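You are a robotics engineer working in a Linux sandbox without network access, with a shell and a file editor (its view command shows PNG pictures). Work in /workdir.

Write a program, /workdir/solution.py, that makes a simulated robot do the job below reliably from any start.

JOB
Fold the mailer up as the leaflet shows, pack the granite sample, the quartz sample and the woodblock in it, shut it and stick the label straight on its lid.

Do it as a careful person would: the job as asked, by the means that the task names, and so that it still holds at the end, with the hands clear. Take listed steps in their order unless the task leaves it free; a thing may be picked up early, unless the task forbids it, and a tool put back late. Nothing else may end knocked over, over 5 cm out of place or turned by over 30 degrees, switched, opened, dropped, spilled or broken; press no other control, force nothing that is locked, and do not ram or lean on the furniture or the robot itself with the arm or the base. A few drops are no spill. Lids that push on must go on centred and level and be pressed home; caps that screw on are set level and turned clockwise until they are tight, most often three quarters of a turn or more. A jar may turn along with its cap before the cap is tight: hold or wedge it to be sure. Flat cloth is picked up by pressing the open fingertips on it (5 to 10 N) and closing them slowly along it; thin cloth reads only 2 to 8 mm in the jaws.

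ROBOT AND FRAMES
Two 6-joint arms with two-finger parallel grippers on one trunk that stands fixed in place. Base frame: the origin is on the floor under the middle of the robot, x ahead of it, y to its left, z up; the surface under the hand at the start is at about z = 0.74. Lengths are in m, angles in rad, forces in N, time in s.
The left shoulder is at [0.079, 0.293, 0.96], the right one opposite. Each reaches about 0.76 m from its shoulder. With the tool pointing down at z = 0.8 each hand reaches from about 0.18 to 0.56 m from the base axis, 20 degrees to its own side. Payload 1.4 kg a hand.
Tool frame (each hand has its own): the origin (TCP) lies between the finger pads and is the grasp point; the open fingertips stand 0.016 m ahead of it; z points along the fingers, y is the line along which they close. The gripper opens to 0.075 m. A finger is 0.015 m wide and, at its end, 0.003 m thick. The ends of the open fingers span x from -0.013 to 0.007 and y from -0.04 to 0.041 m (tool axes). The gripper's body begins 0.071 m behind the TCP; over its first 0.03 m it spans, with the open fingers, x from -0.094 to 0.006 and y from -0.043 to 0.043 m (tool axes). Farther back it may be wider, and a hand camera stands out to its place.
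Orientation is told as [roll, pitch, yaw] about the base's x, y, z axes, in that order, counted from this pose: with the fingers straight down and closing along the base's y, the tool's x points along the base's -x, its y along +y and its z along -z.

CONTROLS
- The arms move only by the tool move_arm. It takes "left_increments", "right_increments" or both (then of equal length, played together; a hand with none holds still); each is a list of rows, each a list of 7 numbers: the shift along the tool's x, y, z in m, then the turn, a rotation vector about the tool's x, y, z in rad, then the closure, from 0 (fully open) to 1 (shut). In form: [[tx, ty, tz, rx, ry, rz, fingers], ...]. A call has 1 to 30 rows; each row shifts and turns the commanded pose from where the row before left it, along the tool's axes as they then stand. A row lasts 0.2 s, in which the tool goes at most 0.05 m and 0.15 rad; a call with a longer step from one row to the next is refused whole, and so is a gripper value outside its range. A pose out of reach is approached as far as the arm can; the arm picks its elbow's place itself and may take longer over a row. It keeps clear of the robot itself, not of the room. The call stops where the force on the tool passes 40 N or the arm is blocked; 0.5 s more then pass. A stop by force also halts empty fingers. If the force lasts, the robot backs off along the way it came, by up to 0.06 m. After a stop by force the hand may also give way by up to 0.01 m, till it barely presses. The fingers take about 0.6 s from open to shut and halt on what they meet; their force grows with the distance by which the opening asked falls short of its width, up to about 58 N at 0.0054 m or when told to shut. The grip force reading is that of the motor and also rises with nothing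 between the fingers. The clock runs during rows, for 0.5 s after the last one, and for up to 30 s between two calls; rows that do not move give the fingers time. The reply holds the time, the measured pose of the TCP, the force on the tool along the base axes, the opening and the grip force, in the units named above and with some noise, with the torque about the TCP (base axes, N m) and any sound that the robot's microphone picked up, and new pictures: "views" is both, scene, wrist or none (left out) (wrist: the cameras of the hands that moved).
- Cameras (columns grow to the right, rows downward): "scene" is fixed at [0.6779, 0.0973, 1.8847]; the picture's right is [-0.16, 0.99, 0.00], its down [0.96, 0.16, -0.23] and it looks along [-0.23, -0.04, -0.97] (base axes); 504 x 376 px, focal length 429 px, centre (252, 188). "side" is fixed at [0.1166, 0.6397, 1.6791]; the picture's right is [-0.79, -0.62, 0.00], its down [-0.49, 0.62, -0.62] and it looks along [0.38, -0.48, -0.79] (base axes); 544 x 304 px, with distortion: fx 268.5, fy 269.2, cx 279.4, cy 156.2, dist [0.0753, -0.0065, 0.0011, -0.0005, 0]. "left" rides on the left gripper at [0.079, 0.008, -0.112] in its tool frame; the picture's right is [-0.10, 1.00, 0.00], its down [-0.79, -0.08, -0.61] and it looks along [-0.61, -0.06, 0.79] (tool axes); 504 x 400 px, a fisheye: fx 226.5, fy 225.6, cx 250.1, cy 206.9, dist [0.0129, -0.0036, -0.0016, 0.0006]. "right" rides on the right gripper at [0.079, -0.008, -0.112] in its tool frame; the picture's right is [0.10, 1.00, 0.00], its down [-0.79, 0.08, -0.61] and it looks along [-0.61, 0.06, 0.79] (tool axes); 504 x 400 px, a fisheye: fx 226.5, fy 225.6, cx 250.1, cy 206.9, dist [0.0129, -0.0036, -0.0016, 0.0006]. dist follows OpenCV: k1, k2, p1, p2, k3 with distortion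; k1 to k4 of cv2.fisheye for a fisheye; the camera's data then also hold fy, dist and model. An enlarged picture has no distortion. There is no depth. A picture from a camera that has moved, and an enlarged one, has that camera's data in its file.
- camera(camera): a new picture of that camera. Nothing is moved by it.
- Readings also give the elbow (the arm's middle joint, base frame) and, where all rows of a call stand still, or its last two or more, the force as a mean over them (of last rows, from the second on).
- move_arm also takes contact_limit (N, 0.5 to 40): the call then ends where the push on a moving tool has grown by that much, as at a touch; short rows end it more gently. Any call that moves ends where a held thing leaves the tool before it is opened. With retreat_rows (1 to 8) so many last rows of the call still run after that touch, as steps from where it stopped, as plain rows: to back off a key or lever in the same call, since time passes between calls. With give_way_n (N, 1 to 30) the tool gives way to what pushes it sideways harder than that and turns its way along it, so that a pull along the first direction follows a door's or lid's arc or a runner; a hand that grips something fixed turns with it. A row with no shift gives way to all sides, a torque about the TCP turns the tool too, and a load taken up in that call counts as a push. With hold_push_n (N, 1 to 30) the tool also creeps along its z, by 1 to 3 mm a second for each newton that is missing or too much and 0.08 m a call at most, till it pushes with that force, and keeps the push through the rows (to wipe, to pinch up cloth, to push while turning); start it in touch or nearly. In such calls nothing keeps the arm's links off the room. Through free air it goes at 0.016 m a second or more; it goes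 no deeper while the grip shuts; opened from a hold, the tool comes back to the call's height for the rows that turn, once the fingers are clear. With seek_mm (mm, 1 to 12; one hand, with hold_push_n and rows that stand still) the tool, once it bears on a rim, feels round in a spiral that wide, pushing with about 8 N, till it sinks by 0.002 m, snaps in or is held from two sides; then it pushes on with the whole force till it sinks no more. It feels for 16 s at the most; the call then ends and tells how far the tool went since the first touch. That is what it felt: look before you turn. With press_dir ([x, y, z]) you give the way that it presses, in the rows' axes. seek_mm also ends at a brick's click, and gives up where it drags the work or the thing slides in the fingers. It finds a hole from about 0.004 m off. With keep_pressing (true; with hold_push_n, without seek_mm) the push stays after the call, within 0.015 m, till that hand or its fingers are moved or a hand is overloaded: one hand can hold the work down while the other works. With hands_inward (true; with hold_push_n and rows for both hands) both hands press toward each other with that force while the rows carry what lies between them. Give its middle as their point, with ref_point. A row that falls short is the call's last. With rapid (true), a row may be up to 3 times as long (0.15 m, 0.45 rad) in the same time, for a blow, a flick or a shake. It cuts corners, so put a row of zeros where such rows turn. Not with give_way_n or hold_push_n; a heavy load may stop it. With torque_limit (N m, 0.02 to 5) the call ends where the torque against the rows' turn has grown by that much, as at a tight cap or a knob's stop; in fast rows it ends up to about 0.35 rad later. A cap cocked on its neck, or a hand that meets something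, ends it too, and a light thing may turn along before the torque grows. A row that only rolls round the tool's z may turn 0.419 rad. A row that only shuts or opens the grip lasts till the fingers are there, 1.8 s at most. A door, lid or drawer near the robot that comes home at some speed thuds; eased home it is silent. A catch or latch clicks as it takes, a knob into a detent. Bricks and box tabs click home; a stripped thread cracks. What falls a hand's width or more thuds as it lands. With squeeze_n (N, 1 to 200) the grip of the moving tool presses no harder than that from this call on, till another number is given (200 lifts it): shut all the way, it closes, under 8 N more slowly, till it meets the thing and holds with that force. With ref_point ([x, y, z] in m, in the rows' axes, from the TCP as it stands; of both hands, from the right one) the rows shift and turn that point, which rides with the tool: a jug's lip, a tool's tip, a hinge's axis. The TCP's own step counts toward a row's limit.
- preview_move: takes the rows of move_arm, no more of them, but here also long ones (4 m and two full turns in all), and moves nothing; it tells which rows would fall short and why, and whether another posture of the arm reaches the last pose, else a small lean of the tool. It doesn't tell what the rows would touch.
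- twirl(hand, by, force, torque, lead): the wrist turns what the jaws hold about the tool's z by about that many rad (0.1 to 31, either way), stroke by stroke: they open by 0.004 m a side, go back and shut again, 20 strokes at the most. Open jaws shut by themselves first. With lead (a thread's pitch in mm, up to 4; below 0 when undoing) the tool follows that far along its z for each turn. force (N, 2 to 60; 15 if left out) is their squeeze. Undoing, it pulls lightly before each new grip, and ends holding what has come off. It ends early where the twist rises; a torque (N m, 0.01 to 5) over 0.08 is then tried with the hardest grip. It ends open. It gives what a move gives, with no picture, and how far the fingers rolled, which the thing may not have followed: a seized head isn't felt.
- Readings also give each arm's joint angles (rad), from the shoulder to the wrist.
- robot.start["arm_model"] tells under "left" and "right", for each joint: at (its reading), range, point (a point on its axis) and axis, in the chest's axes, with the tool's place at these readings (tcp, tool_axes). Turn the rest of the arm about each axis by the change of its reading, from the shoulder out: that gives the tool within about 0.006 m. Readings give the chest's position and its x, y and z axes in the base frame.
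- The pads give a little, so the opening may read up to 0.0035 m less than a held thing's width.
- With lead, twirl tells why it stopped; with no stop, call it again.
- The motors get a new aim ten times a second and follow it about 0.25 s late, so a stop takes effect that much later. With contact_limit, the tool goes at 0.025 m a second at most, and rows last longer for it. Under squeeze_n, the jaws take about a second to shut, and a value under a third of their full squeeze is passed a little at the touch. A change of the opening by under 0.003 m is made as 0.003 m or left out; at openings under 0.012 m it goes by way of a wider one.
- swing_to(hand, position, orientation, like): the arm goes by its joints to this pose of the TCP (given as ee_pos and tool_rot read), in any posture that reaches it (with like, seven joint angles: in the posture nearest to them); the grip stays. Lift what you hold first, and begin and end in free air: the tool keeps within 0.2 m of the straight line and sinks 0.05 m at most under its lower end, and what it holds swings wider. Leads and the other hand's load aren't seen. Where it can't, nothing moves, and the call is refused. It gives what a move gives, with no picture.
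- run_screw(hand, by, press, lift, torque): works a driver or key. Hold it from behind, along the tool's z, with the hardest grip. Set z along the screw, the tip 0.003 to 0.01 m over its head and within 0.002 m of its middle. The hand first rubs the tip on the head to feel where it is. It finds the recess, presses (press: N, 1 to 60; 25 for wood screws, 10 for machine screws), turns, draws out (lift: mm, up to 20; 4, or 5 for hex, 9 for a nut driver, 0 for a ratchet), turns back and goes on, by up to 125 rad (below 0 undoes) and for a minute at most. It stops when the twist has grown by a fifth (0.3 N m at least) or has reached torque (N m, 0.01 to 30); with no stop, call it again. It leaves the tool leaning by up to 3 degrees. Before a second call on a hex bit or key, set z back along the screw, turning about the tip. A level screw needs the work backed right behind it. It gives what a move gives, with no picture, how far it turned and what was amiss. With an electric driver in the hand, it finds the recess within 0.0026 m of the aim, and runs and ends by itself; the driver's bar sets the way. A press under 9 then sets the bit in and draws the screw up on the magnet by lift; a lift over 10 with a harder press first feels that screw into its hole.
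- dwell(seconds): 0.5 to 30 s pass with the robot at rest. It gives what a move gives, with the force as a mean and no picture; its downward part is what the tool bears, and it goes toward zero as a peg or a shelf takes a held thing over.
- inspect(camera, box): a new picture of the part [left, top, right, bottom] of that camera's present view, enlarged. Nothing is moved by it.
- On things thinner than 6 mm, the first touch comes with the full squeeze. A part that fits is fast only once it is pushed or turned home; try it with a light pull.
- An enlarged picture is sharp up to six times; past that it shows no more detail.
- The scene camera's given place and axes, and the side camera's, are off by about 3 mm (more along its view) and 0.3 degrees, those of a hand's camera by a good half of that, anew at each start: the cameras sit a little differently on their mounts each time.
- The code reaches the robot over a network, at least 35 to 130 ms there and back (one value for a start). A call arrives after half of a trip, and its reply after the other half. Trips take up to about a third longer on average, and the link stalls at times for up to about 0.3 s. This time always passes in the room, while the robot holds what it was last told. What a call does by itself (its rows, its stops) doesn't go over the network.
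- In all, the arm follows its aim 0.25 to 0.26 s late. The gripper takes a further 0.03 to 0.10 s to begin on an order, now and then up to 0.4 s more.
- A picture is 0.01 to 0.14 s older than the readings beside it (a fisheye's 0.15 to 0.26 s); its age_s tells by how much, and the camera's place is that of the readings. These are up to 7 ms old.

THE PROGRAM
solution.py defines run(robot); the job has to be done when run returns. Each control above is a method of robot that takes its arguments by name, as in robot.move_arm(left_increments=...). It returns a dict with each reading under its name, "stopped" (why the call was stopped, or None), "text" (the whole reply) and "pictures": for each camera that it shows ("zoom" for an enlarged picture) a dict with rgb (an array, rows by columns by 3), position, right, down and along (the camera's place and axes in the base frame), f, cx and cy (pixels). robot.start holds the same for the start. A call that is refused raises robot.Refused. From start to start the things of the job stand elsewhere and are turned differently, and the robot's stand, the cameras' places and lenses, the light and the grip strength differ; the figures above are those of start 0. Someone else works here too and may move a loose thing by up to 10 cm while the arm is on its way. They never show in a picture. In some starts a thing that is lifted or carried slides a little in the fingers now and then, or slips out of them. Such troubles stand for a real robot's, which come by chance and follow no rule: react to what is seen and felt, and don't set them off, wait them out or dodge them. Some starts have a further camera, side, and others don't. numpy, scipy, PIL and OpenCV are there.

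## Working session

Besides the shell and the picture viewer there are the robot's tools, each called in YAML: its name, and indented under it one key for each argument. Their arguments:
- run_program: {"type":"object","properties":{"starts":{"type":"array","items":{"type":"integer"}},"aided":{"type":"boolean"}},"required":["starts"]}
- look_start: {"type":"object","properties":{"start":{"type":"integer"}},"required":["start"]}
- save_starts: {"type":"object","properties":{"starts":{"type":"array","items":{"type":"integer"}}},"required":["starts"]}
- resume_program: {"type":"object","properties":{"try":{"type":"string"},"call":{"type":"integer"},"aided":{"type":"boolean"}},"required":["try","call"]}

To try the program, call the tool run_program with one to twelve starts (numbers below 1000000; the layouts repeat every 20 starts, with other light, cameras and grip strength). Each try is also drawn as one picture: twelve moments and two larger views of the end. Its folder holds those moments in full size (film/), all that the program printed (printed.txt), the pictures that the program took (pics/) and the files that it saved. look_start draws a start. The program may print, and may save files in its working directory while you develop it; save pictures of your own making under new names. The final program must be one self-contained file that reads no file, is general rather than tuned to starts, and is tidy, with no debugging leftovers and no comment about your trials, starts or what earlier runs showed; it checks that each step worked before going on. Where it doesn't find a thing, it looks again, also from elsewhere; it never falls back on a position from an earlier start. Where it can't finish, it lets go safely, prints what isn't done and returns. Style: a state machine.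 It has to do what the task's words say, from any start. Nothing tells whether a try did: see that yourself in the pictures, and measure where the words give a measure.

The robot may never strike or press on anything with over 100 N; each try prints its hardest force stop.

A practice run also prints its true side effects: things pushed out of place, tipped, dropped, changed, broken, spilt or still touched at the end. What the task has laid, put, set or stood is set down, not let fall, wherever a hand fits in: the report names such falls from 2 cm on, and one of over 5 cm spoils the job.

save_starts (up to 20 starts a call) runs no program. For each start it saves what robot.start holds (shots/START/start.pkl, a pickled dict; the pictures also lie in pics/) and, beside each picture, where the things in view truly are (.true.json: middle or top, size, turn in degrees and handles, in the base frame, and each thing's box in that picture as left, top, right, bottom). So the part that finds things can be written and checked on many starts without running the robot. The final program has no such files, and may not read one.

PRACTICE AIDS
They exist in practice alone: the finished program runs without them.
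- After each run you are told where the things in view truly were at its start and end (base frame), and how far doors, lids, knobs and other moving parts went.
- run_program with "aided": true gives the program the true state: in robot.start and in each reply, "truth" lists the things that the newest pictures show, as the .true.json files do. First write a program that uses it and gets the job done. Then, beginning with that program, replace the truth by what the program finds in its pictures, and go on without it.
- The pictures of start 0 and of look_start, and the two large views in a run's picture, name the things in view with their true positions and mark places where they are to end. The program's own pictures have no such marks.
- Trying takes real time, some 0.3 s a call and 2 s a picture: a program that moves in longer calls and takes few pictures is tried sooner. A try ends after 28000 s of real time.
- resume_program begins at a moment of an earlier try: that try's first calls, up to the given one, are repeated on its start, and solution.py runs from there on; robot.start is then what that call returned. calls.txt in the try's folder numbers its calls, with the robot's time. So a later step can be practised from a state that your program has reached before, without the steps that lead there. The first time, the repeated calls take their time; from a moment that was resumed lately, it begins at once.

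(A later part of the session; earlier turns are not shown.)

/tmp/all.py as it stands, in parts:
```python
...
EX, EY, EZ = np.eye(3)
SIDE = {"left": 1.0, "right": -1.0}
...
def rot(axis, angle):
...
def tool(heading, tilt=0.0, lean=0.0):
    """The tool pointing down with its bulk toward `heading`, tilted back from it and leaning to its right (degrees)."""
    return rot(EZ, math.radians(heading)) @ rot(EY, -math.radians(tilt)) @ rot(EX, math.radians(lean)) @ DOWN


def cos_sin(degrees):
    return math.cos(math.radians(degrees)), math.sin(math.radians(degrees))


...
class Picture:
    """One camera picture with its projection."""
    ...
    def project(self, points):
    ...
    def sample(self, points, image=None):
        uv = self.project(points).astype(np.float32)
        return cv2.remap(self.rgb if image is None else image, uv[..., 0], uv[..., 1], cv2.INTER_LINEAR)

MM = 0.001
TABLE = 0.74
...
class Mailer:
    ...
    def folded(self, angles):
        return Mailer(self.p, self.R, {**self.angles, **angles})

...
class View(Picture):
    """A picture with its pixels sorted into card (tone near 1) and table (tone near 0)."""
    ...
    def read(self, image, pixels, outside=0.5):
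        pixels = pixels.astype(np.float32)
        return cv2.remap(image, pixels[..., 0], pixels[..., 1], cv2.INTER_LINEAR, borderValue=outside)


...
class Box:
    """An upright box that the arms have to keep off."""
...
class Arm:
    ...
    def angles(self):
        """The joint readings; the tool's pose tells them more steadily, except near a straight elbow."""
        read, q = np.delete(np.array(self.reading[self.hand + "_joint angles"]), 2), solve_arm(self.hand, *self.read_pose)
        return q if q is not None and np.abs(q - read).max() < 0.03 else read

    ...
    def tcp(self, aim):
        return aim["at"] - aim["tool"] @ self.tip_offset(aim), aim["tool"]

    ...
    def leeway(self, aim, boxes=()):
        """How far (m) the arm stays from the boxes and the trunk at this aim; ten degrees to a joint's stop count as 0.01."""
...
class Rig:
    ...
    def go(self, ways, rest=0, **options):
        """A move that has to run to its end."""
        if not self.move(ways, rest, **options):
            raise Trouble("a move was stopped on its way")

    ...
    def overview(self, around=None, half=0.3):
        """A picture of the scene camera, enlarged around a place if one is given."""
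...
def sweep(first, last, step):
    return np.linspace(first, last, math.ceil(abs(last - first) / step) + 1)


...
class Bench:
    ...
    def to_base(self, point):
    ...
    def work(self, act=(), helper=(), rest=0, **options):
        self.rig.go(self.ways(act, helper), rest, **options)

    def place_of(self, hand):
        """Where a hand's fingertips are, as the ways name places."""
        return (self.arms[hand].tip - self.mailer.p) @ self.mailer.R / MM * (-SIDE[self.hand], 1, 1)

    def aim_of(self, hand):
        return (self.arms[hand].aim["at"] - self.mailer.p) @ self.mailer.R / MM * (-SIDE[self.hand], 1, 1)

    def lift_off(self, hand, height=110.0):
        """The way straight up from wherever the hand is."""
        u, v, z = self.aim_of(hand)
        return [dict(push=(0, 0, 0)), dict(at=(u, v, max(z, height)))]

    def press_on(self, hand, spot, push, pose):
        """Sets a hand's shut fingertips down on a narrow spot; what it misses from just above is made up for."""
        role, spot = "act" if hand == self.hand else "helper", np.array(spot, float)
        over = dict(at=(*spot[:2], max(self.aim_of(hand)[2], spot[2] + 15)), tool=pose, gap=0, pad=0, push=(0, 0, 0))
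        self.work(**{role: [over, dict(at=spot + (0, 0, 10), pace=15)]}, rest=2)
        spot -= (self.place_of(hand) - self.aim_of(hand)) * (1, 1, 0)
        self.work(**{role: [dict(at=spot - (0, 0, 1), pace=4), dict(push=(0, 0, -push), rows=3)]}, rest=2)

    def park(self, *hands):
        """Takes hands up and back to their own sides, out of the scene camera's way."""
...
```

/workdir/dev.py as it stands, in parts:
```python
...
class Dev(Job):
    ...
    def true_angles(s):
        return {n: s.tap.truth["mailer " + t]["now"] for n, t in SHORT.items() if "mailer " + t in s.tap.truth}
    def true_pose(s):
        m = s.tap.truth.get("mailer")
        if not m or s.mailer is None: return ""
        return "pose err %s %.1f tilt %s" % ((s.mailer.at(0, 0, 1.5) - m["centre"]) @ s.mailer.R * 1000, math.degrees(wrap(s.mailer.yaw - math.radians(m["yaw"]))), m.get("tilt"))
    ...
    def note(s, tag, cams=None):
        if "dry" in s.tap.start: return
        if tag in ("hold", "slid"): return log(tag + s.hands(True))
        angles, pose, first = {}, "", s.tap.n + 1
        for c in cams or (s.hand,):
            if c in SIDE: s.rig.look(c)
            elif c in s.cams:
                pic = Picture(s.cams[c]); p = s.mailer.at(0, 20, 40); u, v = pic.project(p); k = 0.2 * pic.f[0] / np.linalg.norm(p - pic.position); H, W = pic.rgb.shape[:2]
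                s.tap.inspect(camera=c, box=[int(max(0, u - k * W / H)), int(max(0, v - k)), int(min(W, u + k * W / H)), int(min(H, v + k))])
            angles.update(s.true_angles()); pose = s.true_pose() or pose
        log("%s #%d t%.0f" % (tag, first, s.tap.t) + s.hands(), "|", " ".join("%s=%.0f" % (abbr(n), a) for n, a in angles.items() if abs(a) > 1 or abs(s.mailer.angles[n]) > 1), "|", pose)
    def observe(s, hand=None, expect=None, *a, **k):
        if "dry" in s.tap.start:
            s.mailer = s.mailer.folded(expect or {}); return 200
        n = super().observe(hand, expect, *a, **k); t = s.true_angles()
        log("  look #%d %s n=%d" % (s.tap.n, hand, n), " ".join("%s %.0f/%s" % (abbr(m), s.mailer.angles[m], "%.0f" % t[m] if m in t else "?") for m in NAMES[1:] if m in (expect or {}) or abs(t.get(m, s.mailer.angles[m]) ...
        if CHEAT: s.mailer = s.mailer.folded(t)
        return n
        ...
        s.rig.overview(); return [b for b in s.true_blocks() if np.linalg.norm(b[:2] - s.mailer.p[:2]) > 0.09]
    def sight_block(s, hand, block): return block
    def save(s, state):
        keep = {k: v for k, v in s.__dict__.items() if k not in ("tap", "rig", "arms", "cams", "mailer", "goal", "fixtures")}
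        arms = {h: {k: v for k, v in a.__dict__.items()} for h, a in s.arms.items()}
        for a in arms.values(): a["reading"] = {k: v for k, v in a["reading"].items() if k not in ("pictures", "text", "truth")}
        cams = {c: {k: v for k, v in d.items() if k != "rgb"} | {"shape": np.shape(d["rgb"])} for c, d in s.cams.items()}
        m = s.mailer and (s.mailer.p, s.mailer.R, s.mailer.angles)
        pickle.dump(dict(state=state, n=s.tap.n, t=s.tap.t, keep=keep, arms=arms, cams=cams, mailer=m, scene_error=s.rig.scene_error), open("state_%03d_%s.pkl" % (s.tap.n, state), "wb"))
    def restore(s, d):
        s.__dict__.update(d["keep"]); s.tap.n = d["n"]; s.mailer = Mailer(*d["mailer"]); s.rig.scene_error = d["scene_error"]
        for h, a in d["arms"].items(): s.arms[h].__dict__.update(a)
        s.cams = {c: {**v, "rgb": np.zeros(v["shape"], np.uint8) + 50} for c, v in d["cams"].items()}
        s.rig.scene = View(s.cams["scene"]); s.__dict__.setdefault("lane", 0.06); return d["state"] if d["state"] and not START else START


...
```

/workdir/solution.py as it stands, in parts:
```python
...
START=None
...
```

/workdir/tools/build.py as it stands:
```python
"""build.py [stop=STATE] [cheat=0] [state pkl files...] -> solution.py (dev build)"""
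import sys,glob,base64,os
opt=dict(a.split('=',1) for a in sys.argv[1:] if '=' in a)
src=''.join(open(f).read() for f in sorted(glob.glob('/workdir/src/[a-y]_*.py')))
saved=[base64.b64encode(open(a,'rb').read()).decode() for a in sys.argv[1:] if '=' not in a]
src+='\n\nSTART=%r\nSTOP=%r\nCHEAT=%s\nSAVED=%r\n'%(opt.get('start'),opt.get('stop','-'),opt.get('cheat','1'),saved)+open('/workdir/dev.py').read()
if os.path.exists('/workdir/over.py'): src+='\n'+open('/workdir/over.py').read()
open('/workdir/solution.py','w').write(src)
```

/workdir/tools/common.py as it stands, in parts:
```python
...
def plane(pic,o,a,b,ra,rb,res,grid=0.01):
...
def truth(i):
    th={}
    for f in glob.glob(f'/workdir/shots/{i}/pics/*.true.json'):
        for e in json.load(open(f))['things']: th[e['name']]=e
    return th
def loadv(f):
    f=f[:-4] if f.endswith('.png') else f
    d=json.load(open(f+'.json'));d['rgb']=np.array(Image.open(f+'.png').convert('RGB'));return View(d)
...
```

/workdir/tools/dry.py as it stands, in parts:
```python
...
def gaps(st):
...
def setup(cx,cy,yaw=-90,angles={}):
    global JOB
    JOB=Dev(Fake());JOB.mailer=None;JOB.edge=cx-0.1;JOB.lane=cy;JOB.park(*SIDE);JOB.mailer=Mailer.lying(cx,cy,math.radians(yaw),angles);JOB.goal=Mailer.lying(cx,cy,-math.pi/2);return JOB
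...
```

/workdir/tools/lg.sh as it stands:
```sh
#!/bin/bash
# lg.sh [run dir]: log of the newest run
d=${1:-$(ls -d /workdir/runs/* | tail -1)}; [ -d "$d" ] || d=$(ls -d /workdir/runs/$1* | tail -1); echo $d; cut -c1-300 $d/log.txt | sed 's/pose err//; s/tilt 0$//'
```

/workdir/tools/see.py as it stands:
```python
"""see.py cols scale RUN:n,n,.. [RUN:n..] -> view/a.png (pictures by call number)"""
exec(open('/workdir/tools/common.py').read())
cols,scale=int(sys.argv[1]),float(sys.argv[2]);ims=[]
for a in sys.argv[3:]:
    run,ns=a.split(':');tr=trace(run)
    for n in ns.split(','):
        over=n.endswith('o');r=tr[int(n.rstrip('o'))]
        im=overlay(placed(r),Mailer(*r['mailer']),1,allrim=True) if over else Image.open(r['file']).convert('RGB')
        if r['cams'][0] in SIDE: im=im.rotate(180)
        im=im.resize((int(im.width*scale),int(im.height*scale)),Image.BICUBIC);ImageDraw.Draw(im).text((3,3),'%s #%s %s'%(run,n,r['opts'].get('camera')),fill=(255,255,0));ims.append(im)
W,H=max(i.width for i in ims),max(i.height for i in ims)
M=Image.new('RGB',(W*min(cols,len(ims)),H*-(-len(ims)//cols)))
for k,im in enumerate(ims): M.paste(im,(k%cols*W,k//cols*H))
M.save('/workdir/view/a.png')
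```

```bash
cd /workdir && cat > src/k_label.py <<'E'


LABEL_LEVEL = 0.815
LABEL_BERTH = 22
PINCHED = 14


def pincers(heading, pitch, spin):
    """The tool pointing so many degrees below level, jaws one above the other, and turned by `spin` in their plane."""
    return tool(heading, 90 - pitch) @ rot(EZ, -math.pi / 2) @ rot(EY, math.radians(spin))


class Job(Closing):
    """The states that take the label and stick it on."""

    def label_grip(self, label):
        """The pitch at the feeder, the spin and the pitch over the lid that leave the arm most room."""
        arm, ahead = self.arms["right"], np.array([math.cos(label[2]), math.sin(label[2]), 0])
        edge, table = np.r_[label[:2], LABEL_LEVEL] - 0.04 * ahead, [Box((0.6, 0, TABLE - 0.1), (1, 2, 0.2))]

        def room(places, heading, spin):
            return max((min(0.02, *(arm.leeway(dict(at=at, tool=pincers(heading, pitch, spin), pad=1, gap=0.02), table)
                                    for at in places)) - 2e-4 * pitch, pitch) for pitch in range(25, 61, 5))

        options = []
        for spin in range(-30, 31, 10):
            taking = room([edge + 0.014 * (ahead - EZ), edge - 0.012 * (ahead + EZ), edge + 0.05 * EZ], math.degrees(label[2]), spin)
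            laying = room([self.mailer.at(LABEL_BERTH, v, z) for v, z in ((-10, 115), (-25, 68), (-55, 72))],
                          math.degrees(self.mailer.yaw) + 90, spin)
            options.append((min(taking[0], laying[0]) + 0.3 * (taking[0] + laying[0]) - 1e-4 * abs(spin), taking[1], spin, laying[1]))
        return max(options)[1:]

    def take_label(self):
        self.hand = "right"
        self.park(*SIDE)
        arm, label = self.arms["right"], self.find_label()
        pitch, self.spin, self.pitch = self.label_grip(label)
        ahead = np.array([math.cos(label[2]), math.sin(label[2]), 0])
        edge = np.r_[label[:2], LABEL_LEVEL] - 0.04 * ahead
        below = PINCHED * math.tan(math.radians(pitch)) + 2
        pose = pincers(math.degrees(label[2]), pitch, self.spin)

        def place(depth, height):
            return edge + (depth * ahead + height * EZ) * MM

        gap = min((below + 12) / cos_sin(pitch)[0], 70)
        self.rig.go({"right": [dict(at=place(-12, 50), tool=pose, gap=gap * MM, pad=1), dict(at=place(-12, -below), pace=0.012)]}, rest=2)
        self.note("before %s %s %s" % (pitch, self.spin, self.pitch), ("right", "label"))
        edge -= arm.tip - arm.aim["at"]
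        self.rig.go({"right": [dict(at=place(PINCHED, -below), pace=0.005)]}, rest=2)
        self.note("under", ("right", "label"))
        self.rig.go({"right": [dict(at=place(PINCHED - 1, 0), gap=0.0, rows=8)]}, rest=3, squeeze_n=200)
        self.note("pinched", ("right", "label"))
        self.rig.go({"right": [dict(at=place(PINCHED + 2, 20), pace=0.005)]}, rest=1)
        self.note("peeling", ("right", "label"))
        self.rig.go({"right": [dict(at=place(PINCHED + 14, 50), pace=0.006), dict(at=place(PINCHED + 14, 85), pace=0.01)]}, rest=2)
        self.note("peeled", ("right", "label"))
        return "lay_label"

    def lay_label(self):
        self.hand = "right"
        free, pose = 80 - PINCHED, pincers(0, self.pitch, self.spin)

        def tips(angle, above=0.0):
            c, s = cos_sin(angle)
            return np.array([LABEL_BERTH, 42 - free * c, 66 + free * s + above])

        self.work([dict(at=tips(self.pitch, 50), tool=pose, pace=15), dict(at=tips(self.pitch, 15), pace=10)], rest=2)
        self.observe("right")
        self.note("over", ("right", "side", "scene"))
        miss = self.place_of("right") - self.aim_of("right")
        self.work([dict(at=tips(self.pitch, 0) - miss, pace=4), dict(at=tips(self.pitch - 12) - miss, pace=4)], rest=2)
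        self.note("touched", ("right", "side"))
        self.work([dict(at=tips(a) - miss) for a in sweep(self.pitch - 12, 5, 3)], rest=2)
        self.note("laid", ("right", "side", "scene"))
        self.work(helper=[dict(at=(-40, 25, 130), tool=(-50, 30, -12), gap=0, pad=0)])
        self.press_on("left", (LABEL_BERTH, 22, 69), 6, (-50, 30, -12))
        self.note("held", ("right", "left", "side"))
        self.work([dict(gap=8, rows=3)], rest=1)
        self.note("opened", ("right", "side"))
        self.work([dict(at=tips(5) - miss + (0, -30, 0), pace=4)], rest=1)
        self.note("withdrawn", ("right", "side"))
        self.work([dict(at=(90, -60, 130))], self.lift_off("left"), rest=1)
        self.note("clear", ("left", "side", "scene"))
        return None
E
python - <<'E'
s=open('dev.py').read()
s=s.replace("""            elif c in s.cams:
                pic = Picture(s.cams[c]); p = s.mailer.at(0, 20, 40); u, v = pic.project(p); k = 0.2 * pic.f[0]""","""            elif c in s.cams or c == "label":
                p, size = (s.arms["right"].tip, 0.08) if c == "label" else (s.mailer.at(0, 20, 40), 0.2) if s.mailer.angles["lid"] < 80 else (s.mailer.at(10, 0, 66), 0.09)
                if c == "label": c = "side" if "side" in s.cams else "scene"
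                pic = Picture(s.cams[c]); u, v = pic.project(p); k = size * pic.f[0]""")
s=s.replace("""            angles.update(s.true_angles()); pose = s.true_pose() or pose
""","""            angles.update(s.true_angles()); pose = s.true_pose() or pose
            e = s.tap.truth.get("label")
            if e and hasattr(s, "spin"): angles = {}; pose = "label %s yaw %.1f tilt %s size %s" % ((e["centre"] - s.mailer.p) @ s.mailer.R * 1000, e["yaw"] - math.degrees(s.mailer.yaw), e["tilt"], e["size"])
""")
s=s.replace("""    def sight_block(""","""    def find_label(s):
        if "dry" in s.tap.start: return np.array([.596, -.253, .03])
        s.rig.overview(); e = s.tap.truth["label"]; return np.r_[e["centre"][:2], math.radians(e["yaw"] + 90)]
    def sight_block(""")
s=s.replace("""        s.rig.scene = View(s.cams["scene"]);""","""        if START == "take_label": s.mailer = s.mailer.folded({"lid": 91, "tuck": 88})
        s.rig.scene = View(s.cams["scene"]);""")
open('dev.py','w').write(s)
E
python tools/build.py start=take_label runs/044_start2/state_423_None.pkl && python tools/dry.py take_label 0.395,0.06 0.395,-0.03 0.395,0.11 $(cat /tmp/box) lw:90 rw:90 lid:91 tuck:88
```

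```text
-- 0.395,0.06
take_label 17 s
   lay_label:1460 r n=8 r:fron=3@6 r:lid=2@6
   press_on:837<lay_label:1463 r n=9 hh=5@6 hh'=6@6
   press_on:839<lay_label:1463 r n=8 hh=3@4 hh'=7@2 l:lid=-1@2
   lay_label:1465 r n=4 hh=3@2 hh'=5@2 r:fron=3@0 r:lid=2@2
   lay_label:1467 r n=9 hh=3@0 hh'=3@2 r:lid=1@4 r:tuck=2@8
   lay_label:1469 r n=5 hh=14@0 l:lid=-1@0
lay_label 26 s
-- 0.395,-0.03
take_label 17 s
   lay_label:1460 r n=8 r:fron=3@6 r:lid=2@6
   press_on:837<lay_label:1463 r n=9 hh=5@6 hh'=6@6
   press_on:839<lay_label:1463 r n=8 hh=2@4 hh'=7@2 l:lid=-1@2
   lay_label:1465 r n=4 hh=1@0 hh'=5@2 r:fron=3@2 r:lid=2@2
   lay_label:1467 r n=9 hh=4@8 hh'=3@2 r:lid=1@4 r:tuck=2@8
   lay_label:1469 r n=4 l:lid=-1@0
lay_label 25 s
-- 0.395,0.11
take_label 18 s
   lay_label:1460 r n=9 r:lid=2@6
   press_on:837<lay_label:1463 r n=9 hh=12@6 hh'=10@6
   press_on:839<lay_label:1463 r n=8 hh=6@2 hh'=4@2 l:lid=-1@2
   lay_label:1465 r n=4 hh=3@2 hh'=3@2 r:lid=2@0
   lay_label:1467 r n=9 hh=7@0 hh'=4@0 r:lid=2@2 r:tuck=2@8
   lay_label:1469 r n=5 l:lid=-1@0
lay_label 27 s
```

```bash
cd /workdir && cat tools/pose.py; cat > /tmp/t4.py <<'E'
import sys
sys.argv=['x']
exec(open('/workdir/tools/dry.py').read().split("if __name__")[0])
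jobs=[setup(0.395,cy) for cy in (-0.03,0.11)]
res=[]
for head in range(-120,1,15):
  for tilt in (10,20,30,40):
    for lean in (-30,-20,-10,0,10):
      w=99;
      for job in jobs:
        for pitch,spin in ((40,0),(45,-20),(45,20)):
          r={**job.to_base(dict(at=(22,-24,71),tool=pincers(0,pitch,spin))),'pad':1,'gap':0.008}
          l={**job.to_base(dict(at=(22,26,66),tool=(head,tilt,lean))),'pad':0,'gap':0}
          g=gaps({'right':(*job.arms['right'].tcp(r),0.008),'left':(*job.arms['left'].tcp(l),0)})
          w=min(w,g['hh'],g['ml']*2,g['caml']-66)
          if w<8: break
        if w<8: break
      res.append((round(w),head,tilt,lean))
print(sorted(res)[::-1][:15])
E
python /tmp/t4.py
```

```text
__name__='x';exec(open('/workdir/tools/dry.py').read())
def state(job,hand,pt):
    a=job.arms[hand];aim={'pad':0,'push':NO_PUSH,'gap':0.0,**job.to_base(pt)}
    real=(*a.tcp(aim),aim['gap'])
    try: a.aim=aim;cmd=(*a.commands([aim])[0][0],aim['gap'])
    except Trouble: return None
    return real,cmd
def score(job,act,helper):
    """least gaps (mm, margins in deg) for a pair of waypoints"""
    A,B=state(job,job.hand,act),state(job,OTHER[job.hand],helper)
    if A is None or B is None: return {'reach':-99}
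    out={k:v for k,v in gaps({job.hand:A[1],OTHER[job.hand]:B[1]}).items() if k[:3]!='cam'}
    for k,v in gaps({job.hand:A[0],OTHER[job.hand]:B[0]}).items(): out[k]=min(v,out.get(k,999))
    return out
def worst(ds):
    out={}
    for d in ds:
        for k,v in d.items(): out[k]=min(v,out.get(k,999))
    return out
def show(d): return ' '.join('%s=%.0f'%kv for kv in d.items())
JOBS=[setup(cx,cy) for cx,cy in ((0.38,-0.02),(0.38,0.12),(0.445,0.12),(0.445,-0.03))]
JOBS=[setup(cx,cy) for cx,cy in ((0.38,-0.03),(0.405,0.11))]
def clear(job,hand,pt,angles,skip=()):
    st=state(job,hand,pt)
    if st is None: return {'reach':-99}
    return {k:v for k,v in touching(job.mailer.folded(angles),hand,*st[0],lim=15).items() if k[2:] not in skip}
def best_hold(acts,angles,force,box,hands=('right',),n=250,seed=0,bonus=lambda x:0):
    rng=np.random.default_rng(seed);lo,hi=np.array(box,float).T
    def f(x,full=False):
        h=dict(at=(x[0],x[1],2),tool=tuple(x[2:]),push=(0,0,-force));ds=[]
        for j in JOBS:
            for j.hand in hands:
                ds+=[score(j,a,h) for a in acts]+[clear(j,OTHER[j.hand],h,angles,('floo',))]
        w=worst(ds)
        if full: return w
        return min(v*(2 if ':' in k or k[0]=='m' else 1) for k,v in w.items())+bonus(x)
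    bx=(lo+hi)/2;bf=f(bx)
    for i in range(n):
        x=np.clip(bx+rng.normal(size=5)*(hi-lo)*0.25*(1-i/n+0.1)*(rng.random(5)<0.6),lo,hi);v=f(x)
        if v>bf: bx,bf=x,v
    print(np.round(bx),show({k:v for k,v in f(bx,True).items() if v<40}))
[(35, -75, 30, -20), (33, -90, 30, -10), (33, -105, 40, -10), (30, -60, 30, -30), (28, -90, 40, -10), (28, -105, 30, 0), (28, -120, 40, 0), (27, -105, 40, 0), (26, -75, 40, -20), (26, -90, 40, -20), (26, -120, 30, 0), (22, -75, 30, -10), (22, -75, 20, -10), (20, -120, 40, 10), (19, -90, 30, 0)]
```

```bash
cd /workdir && sed -i 's/(-50, 30, -12)/(-78, 31, -18)/g; s/(LABEL_BERTH, 22, 69), 6/(LABEL_BERTH, 24, 68), 6/' src/k_label.py && python tools/build.py start=take_label runs/044_start2/state_423_None.pkl && python tools/dry.py take_label 0.395,0.06 $(cat /tmp/box) lw:90 rw:90 lid:91 tuck:88
```

```text
-- 0.395,0.06
take_label 17 s
   lay_label:1460 r n=8 r:fron=3@6 r:lid=2@6
   press_on:839<lay_label:1463 r n=8 l:lid=-2@2
   lay_label:1465 r n=4 r:fron=3@0 r:lid=2@2
   lay_label:1467 r n=9 r:lid=1@4 r:tuck=2@8
   lay_label:1469 r n=5 l:lid=-2@0
lay_label 27 s
```

resume_program:
  try: "044_start2"
  call: 423
  aided: true

```text
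start 2: the program ran to its end; ended at 751 s after 47 calls; force stops 0; side effects: none; picture: runs/045_start2/film.png
truly, at the start (base frame, m): mailer middle [0.415, 0.061, 0.741], turned -70.0 degrees; granite sample middle [0.54, 0.474, 0.749], turned 45.0 degrees; mailer inside top [0.418, 0.063, 0.743], turned -70.0 degrees; quartz sample middle [0.612, 0.324, 0.749], turned 15.0 degrees; woodblock middle [0.342, -0.261, 0.749], turned -23.0 degrees; label middle [0.596, -0.253, 0.815], turned -88.0 degrees; mailer right front ear middle [0.373, -0.088, 0.741], turned to -0.0 degrees (shut 90.0, open 0.0); mailer front wall middle [0.33, 0.031, 0.741], turned to 0.0 degrees (shut 90.0, open 0.0); mailer right outer wall middle [0.46, -0.066, 0.741], turned to -0.0 degrees (shut 90.0, open 0.0); mailer right wall top middle [0.472, -0.099, 0.741], turned to 0.0 degrees (shut 90.0, open 0.0); mailer right inner wall middle [0.484, -0.131, 0.741], turned to 0.0 degrees (shut 90.0, open 0.0); mailer right back ear middle [0.541, -0.027, 0.741], turned to 0.0 degrees (shut 90.0, open 0.0); mailer left front ear middle [0.288, 0.15, 0.741], turned to -0.0 degrees (shut 90.0, open 0.0); mailer back wall middle [0.5, 0.092, 0.741], turned to -0.0 degrees (shut 90.0, open 0.0); mailer left inner wall middle [0.345, 0.253, 0.741], turned to 0.0 degrees (shut 90.0, open 0.0); mailer left outer wall middle [0.369, 0.188, 0.741], turned to -0.0 degrees (shut 90.0, open 0.0)
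truly, at the end (base frame, m): granite sample middle [0.399, 0.107, 0.752], turned 94.0 degrees; label middle [0.396, 0.037, 0.804], turned -86.0 degrees; mailer lid middle [0.395, 0.059, 0.802], turned to 91.1 degrees (shut 90.0, open 0.0); mailer back wall middle [0.453, 0.061, 0.773], turned to 91.2 degrees (shut 90.0, open 0.0); mailer right wall top middle [0.399, -0.042, 0.805], turned to 81.0 degrees (shut 90.0, open 0.0); mailer right front ear middle [0.366, -0.043, 0.772], turned to 89.5 degrees (shut 90.0, open 0.0); mailer right lid wing middle [0.399, -0.031, 0.779], turned to 94.6 degrees (shut 90.0, open 0.0); mailer right inner wall middle [0.399, -0.038, 0.775], turned to 98.3 degrees (shut 90.0, open 0.0); mailer tuck flap middle [0.339, 0.057, 0.772], turned to 88.5 degrees (shut 90.0, open 0.0); mailer front wall middle [0.336, 0.056, 0.773], turned to 89.2 degrees (shut 90.0, open 0.0); mailer right outer wall middle [0.399, -0.045, 0.773], turned to 89.6 degrees (shut 90.0, open 0.0); mailer left wall top middle [0.392, 0.159, 0.805], turned to 88.7 degrees (shut 90.0, open 0.0); mailer left lid wing middle [0.393, 0.15, 0.779], turned to 90.6 degrees (shut 90.0, open 0.0); mailer left inner wall middle [0.392, 0.155, 0.774], turned to 90.7 degrees (shut 90.0, open 0.0); mailer left back ear middle [0.424, 0.16, 0.771], turned to 89.5 degrees (shut 90.0, open 0.0); mailer left outer wall middle [0.392, 0.162, 0.773], turned to 89.6 degrees (shut 90.0, open 0.0)
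truly, parts that move: mailer right front ear turns from 90 (shut) to 0 (open) degrees: -0 at the start, -0 to 89.5 on the way, 89.5 at the end; mailer front wall turns from 90 (shut) to 0 (open) degrees: 0 at the start, 0 to 89.6 on the way, 89.2 at the end; mailer right outer wall turns from 90 (shut) to 0 (open) degrees: -0 at the start, -0 to 89.6 on the way, 89.6 at the end; mailer right wall top turns from 90 (shut) to 0 (open) degrees: 0 at the start, 0 to 81 on the way, 81 at the end; mailer right inner wall turns from 90 (shut) to 0 (open) degrees: 0 at the start, 0 to 98.3 on the way, 98.3 at the end; mailer right back ear turns from 90 (shut) to 0 (open) degrees: 0 at the start, 0 to 0 on the way, 0 at the end; mailer left front ear turns from 90 (shut) to 0 (open) degrees: -0 at the start, -0 to 90 on the way, 89.5 at the end; mailer back wall turns from 90 (shut) to 0 (open) degrees: -0 at the start, -0 to 91.2 on the way, 91.2 at the end
```

```bash
cd /workdir && tools/lg.sh | sed -E 's/ (lfe|lbe|lo|ro|lt|li|rt|ri)=[0-9]+//g'
```

```text
/workdir/runs/045_start2
== take_label #423 t700
before 25 0 35 #427 t710 r [321 123  65] d[ 4 -3 -5] F[ 0  1 -1] w21.5/0 |  | label [323.  175.1  73.8] yaw -1.8 tilt 0 size [0.06, 0.08, 0.0]
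under #430 t712 r [318 152  70] d[ 3 -4 -5] F[ 0  1 -1] w21.5/0 |  | label [323.  175.1  73.8] yaw -1.8 tilt 0 size [0.06, 0.08, 0.0]
pinched #433 t715 r [318 151  79] d[ 4 -3  0] F[ 0 -1  0] w0.4/35 |  | label [323.  175.1  79.8] yaw -1.8 tilt 1 size [0.06, 0.08, 0.0]
peeling #436 t717 r [318 154  99] d[ 4 -6 -7] F[-1  1  0] w0.4/34 |  | label [322.9 174.1  86.8] yaw -0.8 tilt 17 size [0.06, 0.08, 0.0]
peeled #439 t721 r [319 166 164] d[ 2 -2 -4] F[0 0 1] w0.4/34 |  | label [321.7 186.2 146.8] yaw -0.8 tilt 31 size [0.06, 0.08, 0.0]
== lay_label #441 t722
  look #443 right n=159   [-1.3 -0.2  2.1] 0.0 
over #444 t728 r [ 25  -6 118] d[ 5 -5 -9] F[ 0  0 -1] w0.4/34 |  | label [31.6  8.1 90.4] yaw 2.0 tilt 41 size [0.06, 0.08, 0.0]
touched #448 t731 r [ 17 -14 101] d[ 5 -5 -9] F[-1  0  0] w0.4/34 |  | label [24.5  7.4 81.4] yaw 2.0 tilt 23 size [0.06, 0.08, 0.0]
laid #451 t734 r [ 17 -19  81] d[ 4 -5 -7] F[0 0 0] w0.4/35 |  | label [23.4  3.4 72.4] yaw 2.0 tilt 1 size [0.06, 0.08, 0.0]
held #457 t743 r [ 17 -19  81] d[ 4 -5 -7] F[ 0 -1  1] w0.4/34 l [22 27 67] d[ 0 -4  1] F[ 0  0 -7] w0.0/44 |  | label [23.4  3.4 71.4] yaw 2.0 tilt 1 size [0.06, 0.08, 0.0]
opened #461 t745 r [ 17 -19  81] d[ 4 -6 -8] F[0 0 0] w8.4/0 l [22 27 67] d[ 0 -3  1] F[ 0 -1 -8] w0.0/43 |  | label [23.4  2.4 70.4] yaw 2.0 tilt 1 size [0.06, 0.08, 0.0]
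withdrawn #464 t748 r [ 17 -49  81] d[ 4 -6 -8] F[0 0 1] w8.4/0 l [22 27 67] d[ 0 -4  1] F[ 0  0 -7] w0.0/44 |  | label [23.3  0.4 63.4] yaw 2.0 tilt 1 size [0.06, 0.08, 0.0]
clear #467 t749 r [ 90 -60 130] d[ 3 -4 -4] F[1 0 1] w8.4/0 |  | label [23.3  0.4 62.4] yaw 2.0 tilt 2 size [0.06, 0.08, 0.0]
```

```bash
cd /workdir && python tools/see.py 4 0.8 045_start2:428,431,434,437,440,445,449,452,459,462,465,468,469,451,467,433
```

```text
(no output)
```

View /workdir/view/a.png

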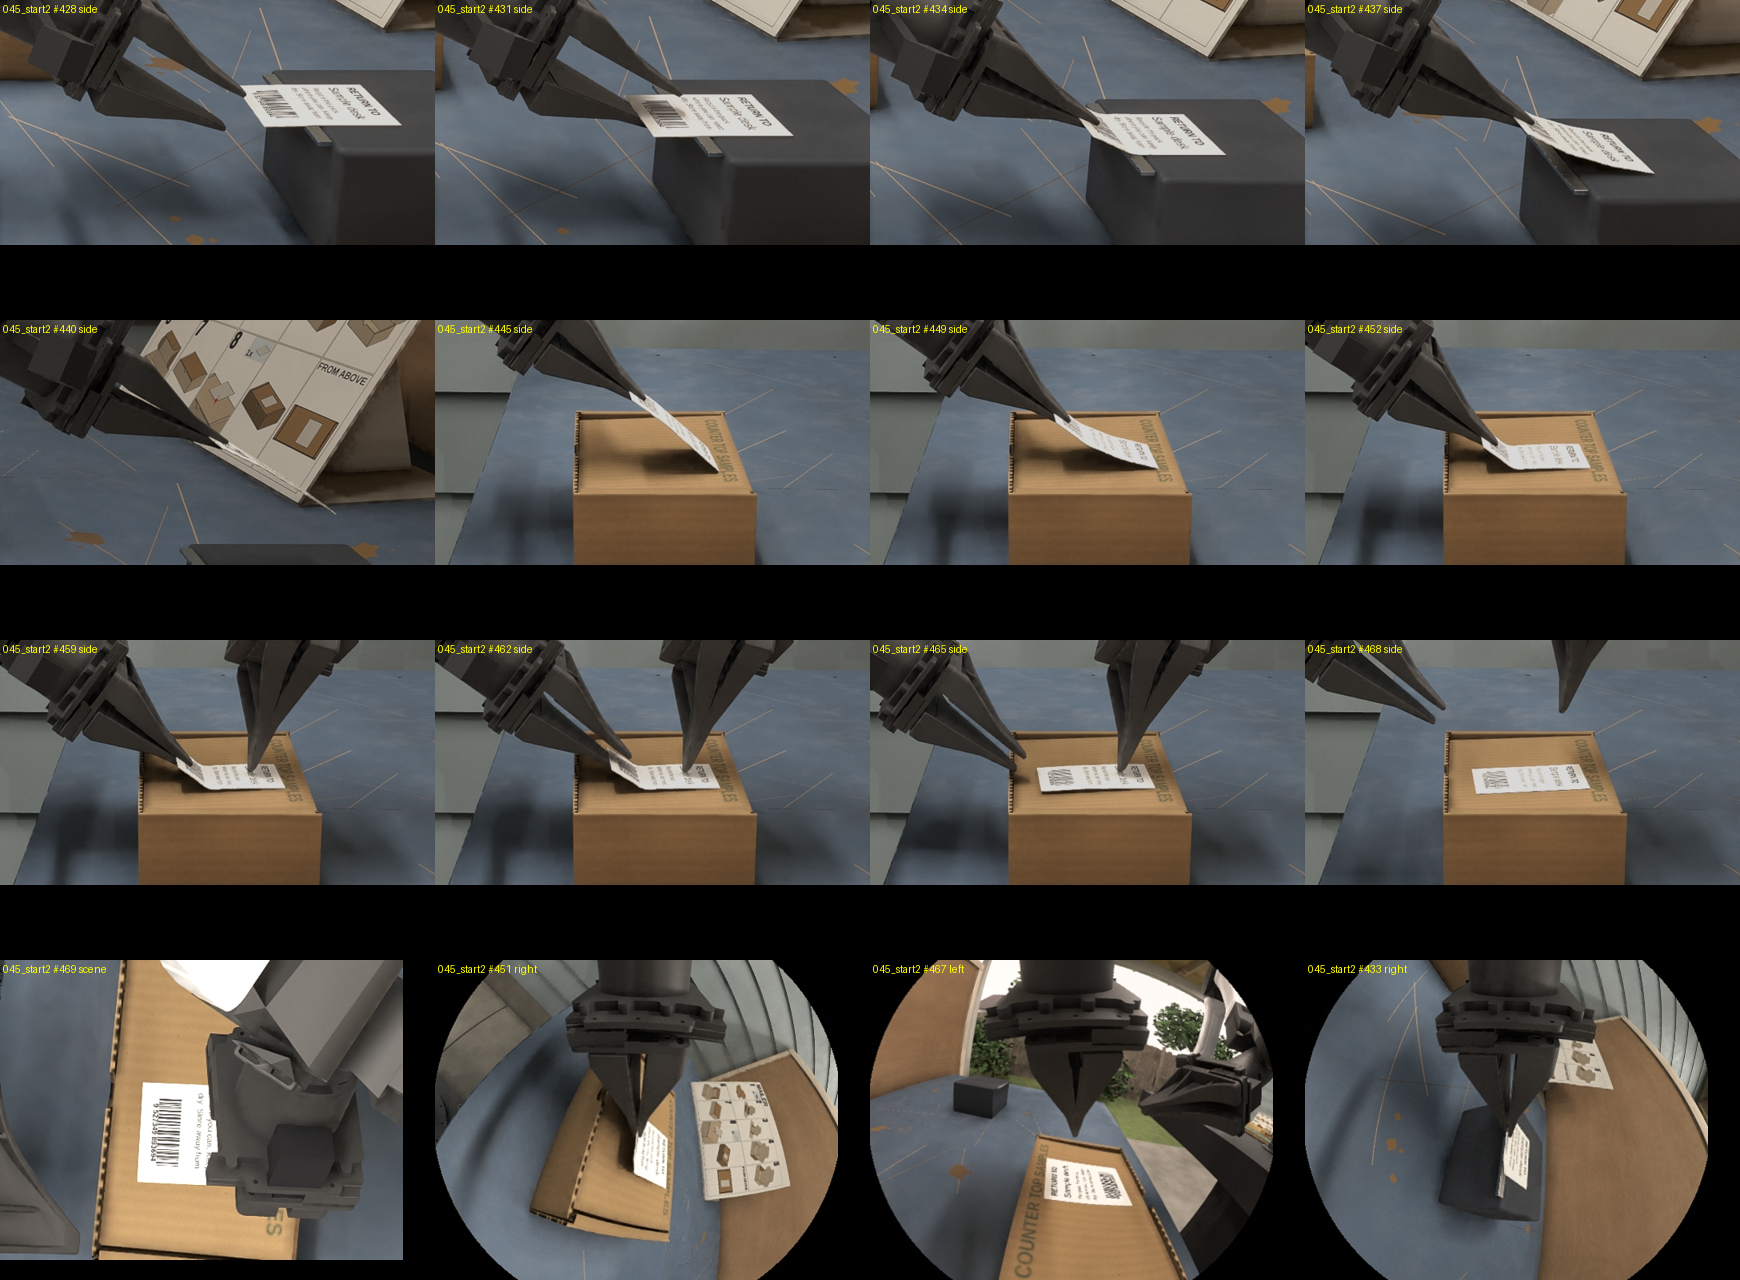

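```bash
cd /workdir && python - <<'E'
s=open('src/k_label.py').read()
a=s.index('        self.work([dict(at=(90, -60, 130))], self.lift_off("left"), rest=1)')
s=s[:a]+'''        self.work([dict(at=(90, -60, 130))], self.lift_off("left", 100), rest=1)
        return "rub"

    def rub(self):
        """The label is rubbed down in three strokes, from the end that already sticks."""
        self.hand, pose = "right", (20, 38, 0)
        self.work([dict(at=(70, -10, 120), tool=pose, gap=0, pad=0)], [dict(at=(-72, 0, 100), tool=(-30, 30, -25))])
        self.press_on("left", (-72, 0, 67), 10, (-30, 30, -25))
        for u in LABEL_BERTH + np.array([0, 19, -19]):
            self.press_on("right", (u, 40, 69), 4, pose)
            u, v, z = self.aim_of("right")
            self.note("down")
            self.work([dict(push=(0, -1.5, -4)), dict(at=(u, v - 45, z - 0.5), pace=7)], rest=1)
            self.note("half")
            self.work([dict(at=(u, v - 86, z - 1), pace=7)], rest=1)
            self.note("rubbed", ("right", "side"))
            self.work(self.lift_off("right", 88))
        self.park(*SIDE)
        self.note("end", ("side", "scene"))
        return None
'''
open('src/k_label.py','w').write(s)
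E
python tools/build.py start=take_label runs/044_start2/state_423_None.pkl && python tools/dry.py take_label 0.395,0.06 0.395,-0.03 0.395,0.11 $(cat /tmp/box) lw:90 rw:90 lid:91 tuck:88 | grep -v "lid=-\?[0-9]@[0-9]*$"
```

```text
-- 0.395,0.06
take_label 17 s
   lay_label:1467 r n=9 r:lid=1@4 r:tuck=2@8
lay_label 27 s
   rub:1483 r n=7 r:lid=-2@6 r:tuck=-1@6
   rub:1485 r n=2 r:lid=-2@0 r:tuck=-1@0
   rub:1483 r n=7 r:lid=-2@0 r:tuck=-0@6
   rub:1485 r n=2 r:lid=-2@0 r:tuck=-0@0
   press_on:837<rub:1478 r n=7 hh'=10@4
   rub:1483 r n=7 r:lid=-3@4 r:tuck=-1@6
   rub:1485 r n=2 r:lid=-2@0 r:tuck=-1@0
rub 42 s
-- 0.395,-0.03
take_label 17 s
   lay_label:1467 r n=9 r:lid=1@4 r:tuck=2@8
lay_label 26 s
   rub:1483 r n=7 r:lid=-2@6 r:tuck=-1@6
   rub:1485 r n=2 r:lid=-2@0 r:tuck=-1@0
   rub:1483 r n=7 r:lid=-2@0 r:tuck=-0@6
   rub:1485 r n=2 r:lid=-2@0 r:tuck=-0@0
   press_on:837<rub:1478 r n=7 hh'=10@4
   rub:1483 r n=7 r:lid=-3@4 r:tuck=-1@6
   rub:1485 r n=2 r:lid=-2@0 r:tuck=-1@0
rub 41 s
-- 0.395,0.11
take_label 18 s
   lay_label:1467 r n=9 r:lid=2@2 r:tuck=2@8
lay_label 28 s
   rub:1483 r n=7 r:lid=-2@6 r:tuck=-1@6
   rub:1485 r n=2 r:lid=-2@0 r:tuck=-1@0
   rub:1483 r n=7 r:lid=-2@0 r:tuck=-0@6
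   rub:1485 r n=2 r:lid=-2@0 r:tuck=-0@0
   press_on:837<rub:1478 r n=7 hh'=10@4
   rub:1483 r n=7 r:lid=-3@4 r:tuck=-1@6
   rub:1485 r n=2 r:lid=-2@0 r:tuck=-1@0
rub 42 s
```

resume_program:
  try: "044_start2"
  call: 423
  aided: true

```text
start 2: the program ran to its end; ended at 793 s after 78 calls; force stops 0; side effects: none; picture: runs/046_start2/film.png
truly, at the start (base frame, m): mailer middle [0.415, 0.061, 0.741], turned -70.0 degrees; granite sample middle [0.54, 0.474, 0.749], turned 45.0 degrees; mailer inside top [0.418, 0.063, 0.743], turned -70.0 degrees; quartz sample middle [0.612, 0.324, 0.749], turned 15.0 degrees; woodblock middle [0.342, -0.261, 0.749], turned -23.0 degrees; label middle [0.596, -0.253, 0.815], turned -88.0 degrees; mailer right front ear middle [0.373, -0.088, 0.741], turned to -0.0 degrees (shut 90.0, open 0.0); mailer front wall middle [0.33, 0.031, 0.741], turned to 0.0 degrees (shut 90.0, open 0.0); mailer right outer wall middle [0.46, -0.066, 0.741], turned to -0.0 degrees (shut 90.0, open 0.0); mailer right wall top middle [0.472, -0.099, 0.741], turned to 0.0 degrees (shut 90.0, open 0.0); mailer right inner wall middle [0.484, -0.131, 0.741], turned to 0.0 degrees (shut 90.0, open 0.0); mailer right back ear middle [0.541, -0.027, 0.741], turned to 0.0 degrees (shut 90.0, open 0.0); mailer left front ear middle [0.288, 0.15, 0.741], turned to -0.0 degrees (shut 90.0, open 0.0); mailer back wall middle [0.5, 0.092, 0.741], turned to -0.0 degrees (shut 90.0, open 0.0); mailer left inner wall middle [0.345, 0.253, 0.741], turned to 0.0 degrees (shut 90.0, open 0.0); mailer left outer wall middle [0.369, 0.188, 0.741], turned to -0.0 degrees (shut 90.0, open 0.0)
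truly, at the end (base frame, m): label middle [0.383, 0.036, 0.804], turned -91.0 degrees; mailer left wall top middle [0.39, 0.158, 0.805], turned to 88.4 degrees (shut 90.0, open 0.0); mailer left outer wall middle [0.39, 0.161, 0.773], turned to 89.6 degrees (shut 90.0, open 0.0); mailer left inner wall middle [0.39, 0.154, 0.774], turned to 90.9 degrees (shut 90.0, open 0.0); mailer left lid wing middle [0.39, 0.149, 0.779], turned to 90.6 degrees (shut 90.0, open 0.0); mailer left back ear middle [0.422, 0.156, 0.771], turned to 89.5 degrees (shut 90.0, open 0.0); mailer front wall middle [0.324, 0.062, 0.773], turned to 89.2 degrees (shut 90.0, open 0.0); mailer tuck flap middle [0.327, 0.062, 0.772], turned to 88.5 degrees (shut 90.0, open 0.0)
truly, parts that move: mailer right front ear turns from 90 (shut) to 0 (open) degrees: -0 at the start, -0 to 89.5 on the way, 89.5 at the end; mailer front wall turns from 90 (shut) to 0 (open) degrees: 0 at the start, 0 to 89.3 on the way, 89.2 at the end; mailer right outer wall turns from 90 (shut) to 0 (open) degrees: -0 at the start, -0 to 89.6 on the way, 89.6 at the end; mailer right wall top turns from 90 (shut) to 0 (open) degrees: 0 at the start, 0 to 81 on the way, 81 at the end; mailer right inner wall turns from 90 (shut) to 0 (open) degrees: 0 at the start, 0 to 98.3 on the way, 98.2 at the end; mailer right back ear turns from 90 (shut) to 0 (open) degrees: 0 at the start, 0 to 0 on the way, 0 at the end; mailer left front ear turns from 90 (shut) to 0 (open) degrees: -0 at the start, -0 to 89.5 on the way, 89.5 at the end; mailer back wall turns from 90 (shut) to 0 (open) degrees: -0 at the start, -0 to 91.2 on the way, 91.2 at the end
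```

```bash
cd /workdir && tools/lg.sh | sed -E 's/ (lfe|lbe|lo|ro|lt|li|rt|ri)=[0-9]+//g; s/size.*//' | tail -n 13
```

```text
opened #461 t745 r [ 18 -19  80] d[  4  -6 -10] F[0 0 0] w8.7/0 l [22 26 67] d[ 0 -2  0] F[-1 -1 -8] w0.0/44 |  | label [22.5  1.9 69.4] yaw 2.0 tilt 2 
withdrawn #464 t748 r [ 18 -49  80] d[ 4 -6 -8] F[ 0 -1  0] w8.7/0 l [22 26 67] d[ 0 -2  0] F[-1 -1 -8] w0.0/44 |  | label [23.4  0.8 63.4] yaw 2.0 tilt 2 
== rub #467 t751
down #473 t762 r [19 46 68] d[ 1 -5  1] F[-2  3 -8] w0.0/44 l [-69   1  66] d[-3  0 -2] F[  0   0 -10] w0.0/44 |  | label [23.4  0.8 62.4] yaw 2.0 tilt 2 
half #475 t765 r [19  1 68] d[-1  9  1] F[ 0 -3 -5] w0.0/44 l [-69   1  66] d[-3 -2 -2] F[  0   1 -11] w0.0/44 |  | label [23.4 -1.2 62.4] yaw 2.0 tilt 2 
rubbed #477 t767 r [ 19 -40  67] d[-2  7  1] F[ 2 -4 -4] w0.0/44 l [-69   1  66] d[-3 -3 -2] F[  0   1 -11] w0.0/44 |  | label [23.3 -4.2 62.4] yaw 1.0 tilt 2 
down #482 t772 r [37 46 68] d[ 0 -2  1] F[-1  3 -8] w0.0/43 l [-69   1  66] d[-3 -2 -2] F[  0   0 -10] w0.0/44 |  | label [23.3 -3.2 62.4] yaw 1.0 tilt 2 
half #484 t775 r [37  1 68] d[-1 10  2] F[ 0 -3 -4] w0.0/44 l [-69   1  66] d[-3 -3 -2] F[  1   0 -11] w0.0/44 |  | label [23.2 -6.2 62.4] yaw -1.0 tilt 2 
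rubbed #486 t777 r [ 37 -40  67] d[-2  7  0] F[ 0 -2 -5] w0.0/44 l [-69   1  66] d[-3 -4 -2] F[  0   0 -11] w0.0/44 |  | label [ 23.  -11.2  62.4] yaw -2.0 tilt 2 
down #491 t782 r [-1 44 68] d[ 2 -2  1] F[-1  2 -9] w0.0/43 l [-69   1  66] d[-3 -3 -2] F[  0   0 -11] w0.0/43 |  | label [ 23.  -11.2  62.4] yaw -2.0 tilt 2 
half #493 t785 r [-1 -1 68] d[-1 12  3] F[ 1 -3 -6] w0.0/44 l [-69   1  66] d[-3 -5 -2] F[  1   1 -12] w0.0/43 |  | label [ 23.  -12.2  62.4] yaw -3.0 tilt 2 
rubbed #495 t787 r [ -1 -42  67] d[-1 11  1] F[ 0 -4 -5] w0.0/44 l [-69   1  66] d[-3 -5 -2] F[  0   1 -10] w0.0/44 |  | label [ 22.9 -13.2  62.4] yaw -3.0 tilt 2 
end #499 t792 r [ 513 -203  188] d[ 2 -4  4] F[0 0 0] w0.0/44 |  | label [ 22.9 -13.2  62.4] yaw -3.0 tilt 2 
```

```bash
cd /workdir && python - <<'E'
s=open('src/k_label.py').read()
a=s.index('        self.press_on("left", (-72, 0, 67), 10')
s=s[:a]+'''        self.press_on("left", (-72, 0, 67), 16, (-30, 30, -25))
        for u in LABEL_BERTH + np.array([0, 19, -17]):
            self.press_on("right", (u, 42, 69), 3, pose)
            u, v, z = self.aim_of("right")
            self.work([dict(push=(0, -1.5, -3)), dict(at=(u, v - 97, z - 1), pace=7)], [dict(push=(0, 2.5, -16))], rest=1)
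            self.note("rubbed")
            self.work(self.lift_off("right", 88), [dict(push=(0, 0, -16))])
        self.park(*SIDE)
        self.note("end", ("side", "scene"))
        return None
'''
open('src/k_label.py','w').write(s)
E
cat > /tmp/t5.py <<'E'
exec(open('/workdir/tools/common.py').read())
S=330;M=Image.new('RGB',(5*S*13//10,4*S),(255,255,255))
names=set()
for i in range(20):
    t=truth(i);im=Image.new('RGB',(S*13//10,S),(230,235,245));d=ImageDraw.Draw(im)
    def px(p): return ((0.72-p[1])*S/1.0, (1.0-p[0])*S/1.0+0.1*S)
    v=loadv(glob.glob('/workdir/shots/%d/pics/*scene.png'%i)[0])
    Y,X=np.meshgrid(0.72-np.arange(im.width)/S,1.1-np.arange(S)/S)
    im=Image.fromarray(v.sample(np.stack([X,Y,np.full_like(X,0.74)],-1)));d=ImageDraw.Draw(im)
    for n,e in t.items():
        names.add(n)
        if n.endswith('sample') or n in('woodblock','label','label feeder') or 'leaf' in n:
            R=rot(EZ,math.radians(e['yaw']))[:2,:2];c=np.array(e['centre'][:2]);h=np.array(e['size'][:2])/2
            d.polygon([px(c+R@(h*k)) for k in ((1,1),(1,-1),(-1,-1),(-1,1))],outline=(255,0,0))
    for x in (0.2,0.4,0.6,0.8): d.line([px((x,0.72)),px((x,0.68))],fill=(255,255,0));d.text(px((x,0.68)),str(x),fill=(255,255,0))
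    for y in (-0.4,-0.2,0,0.2,0.4): d.line([px((0.1,y)),px((0.14,y))],fill=(255,255,0))
    d.text((3,3),str(i),fill=(0,255,0))
    M.paste(im,(i%5*im.width,i//5*S))
M.save('/workdir/view/a.png');print(M.size,[n for n in names if not n.startswith('mailer ')])
E
python /tmp/t5.py
```

```text
(2145, 1320) ['woodblock', 'mailer', 'granite sample', 'label feeder', 'quartz sample', 'label']
```

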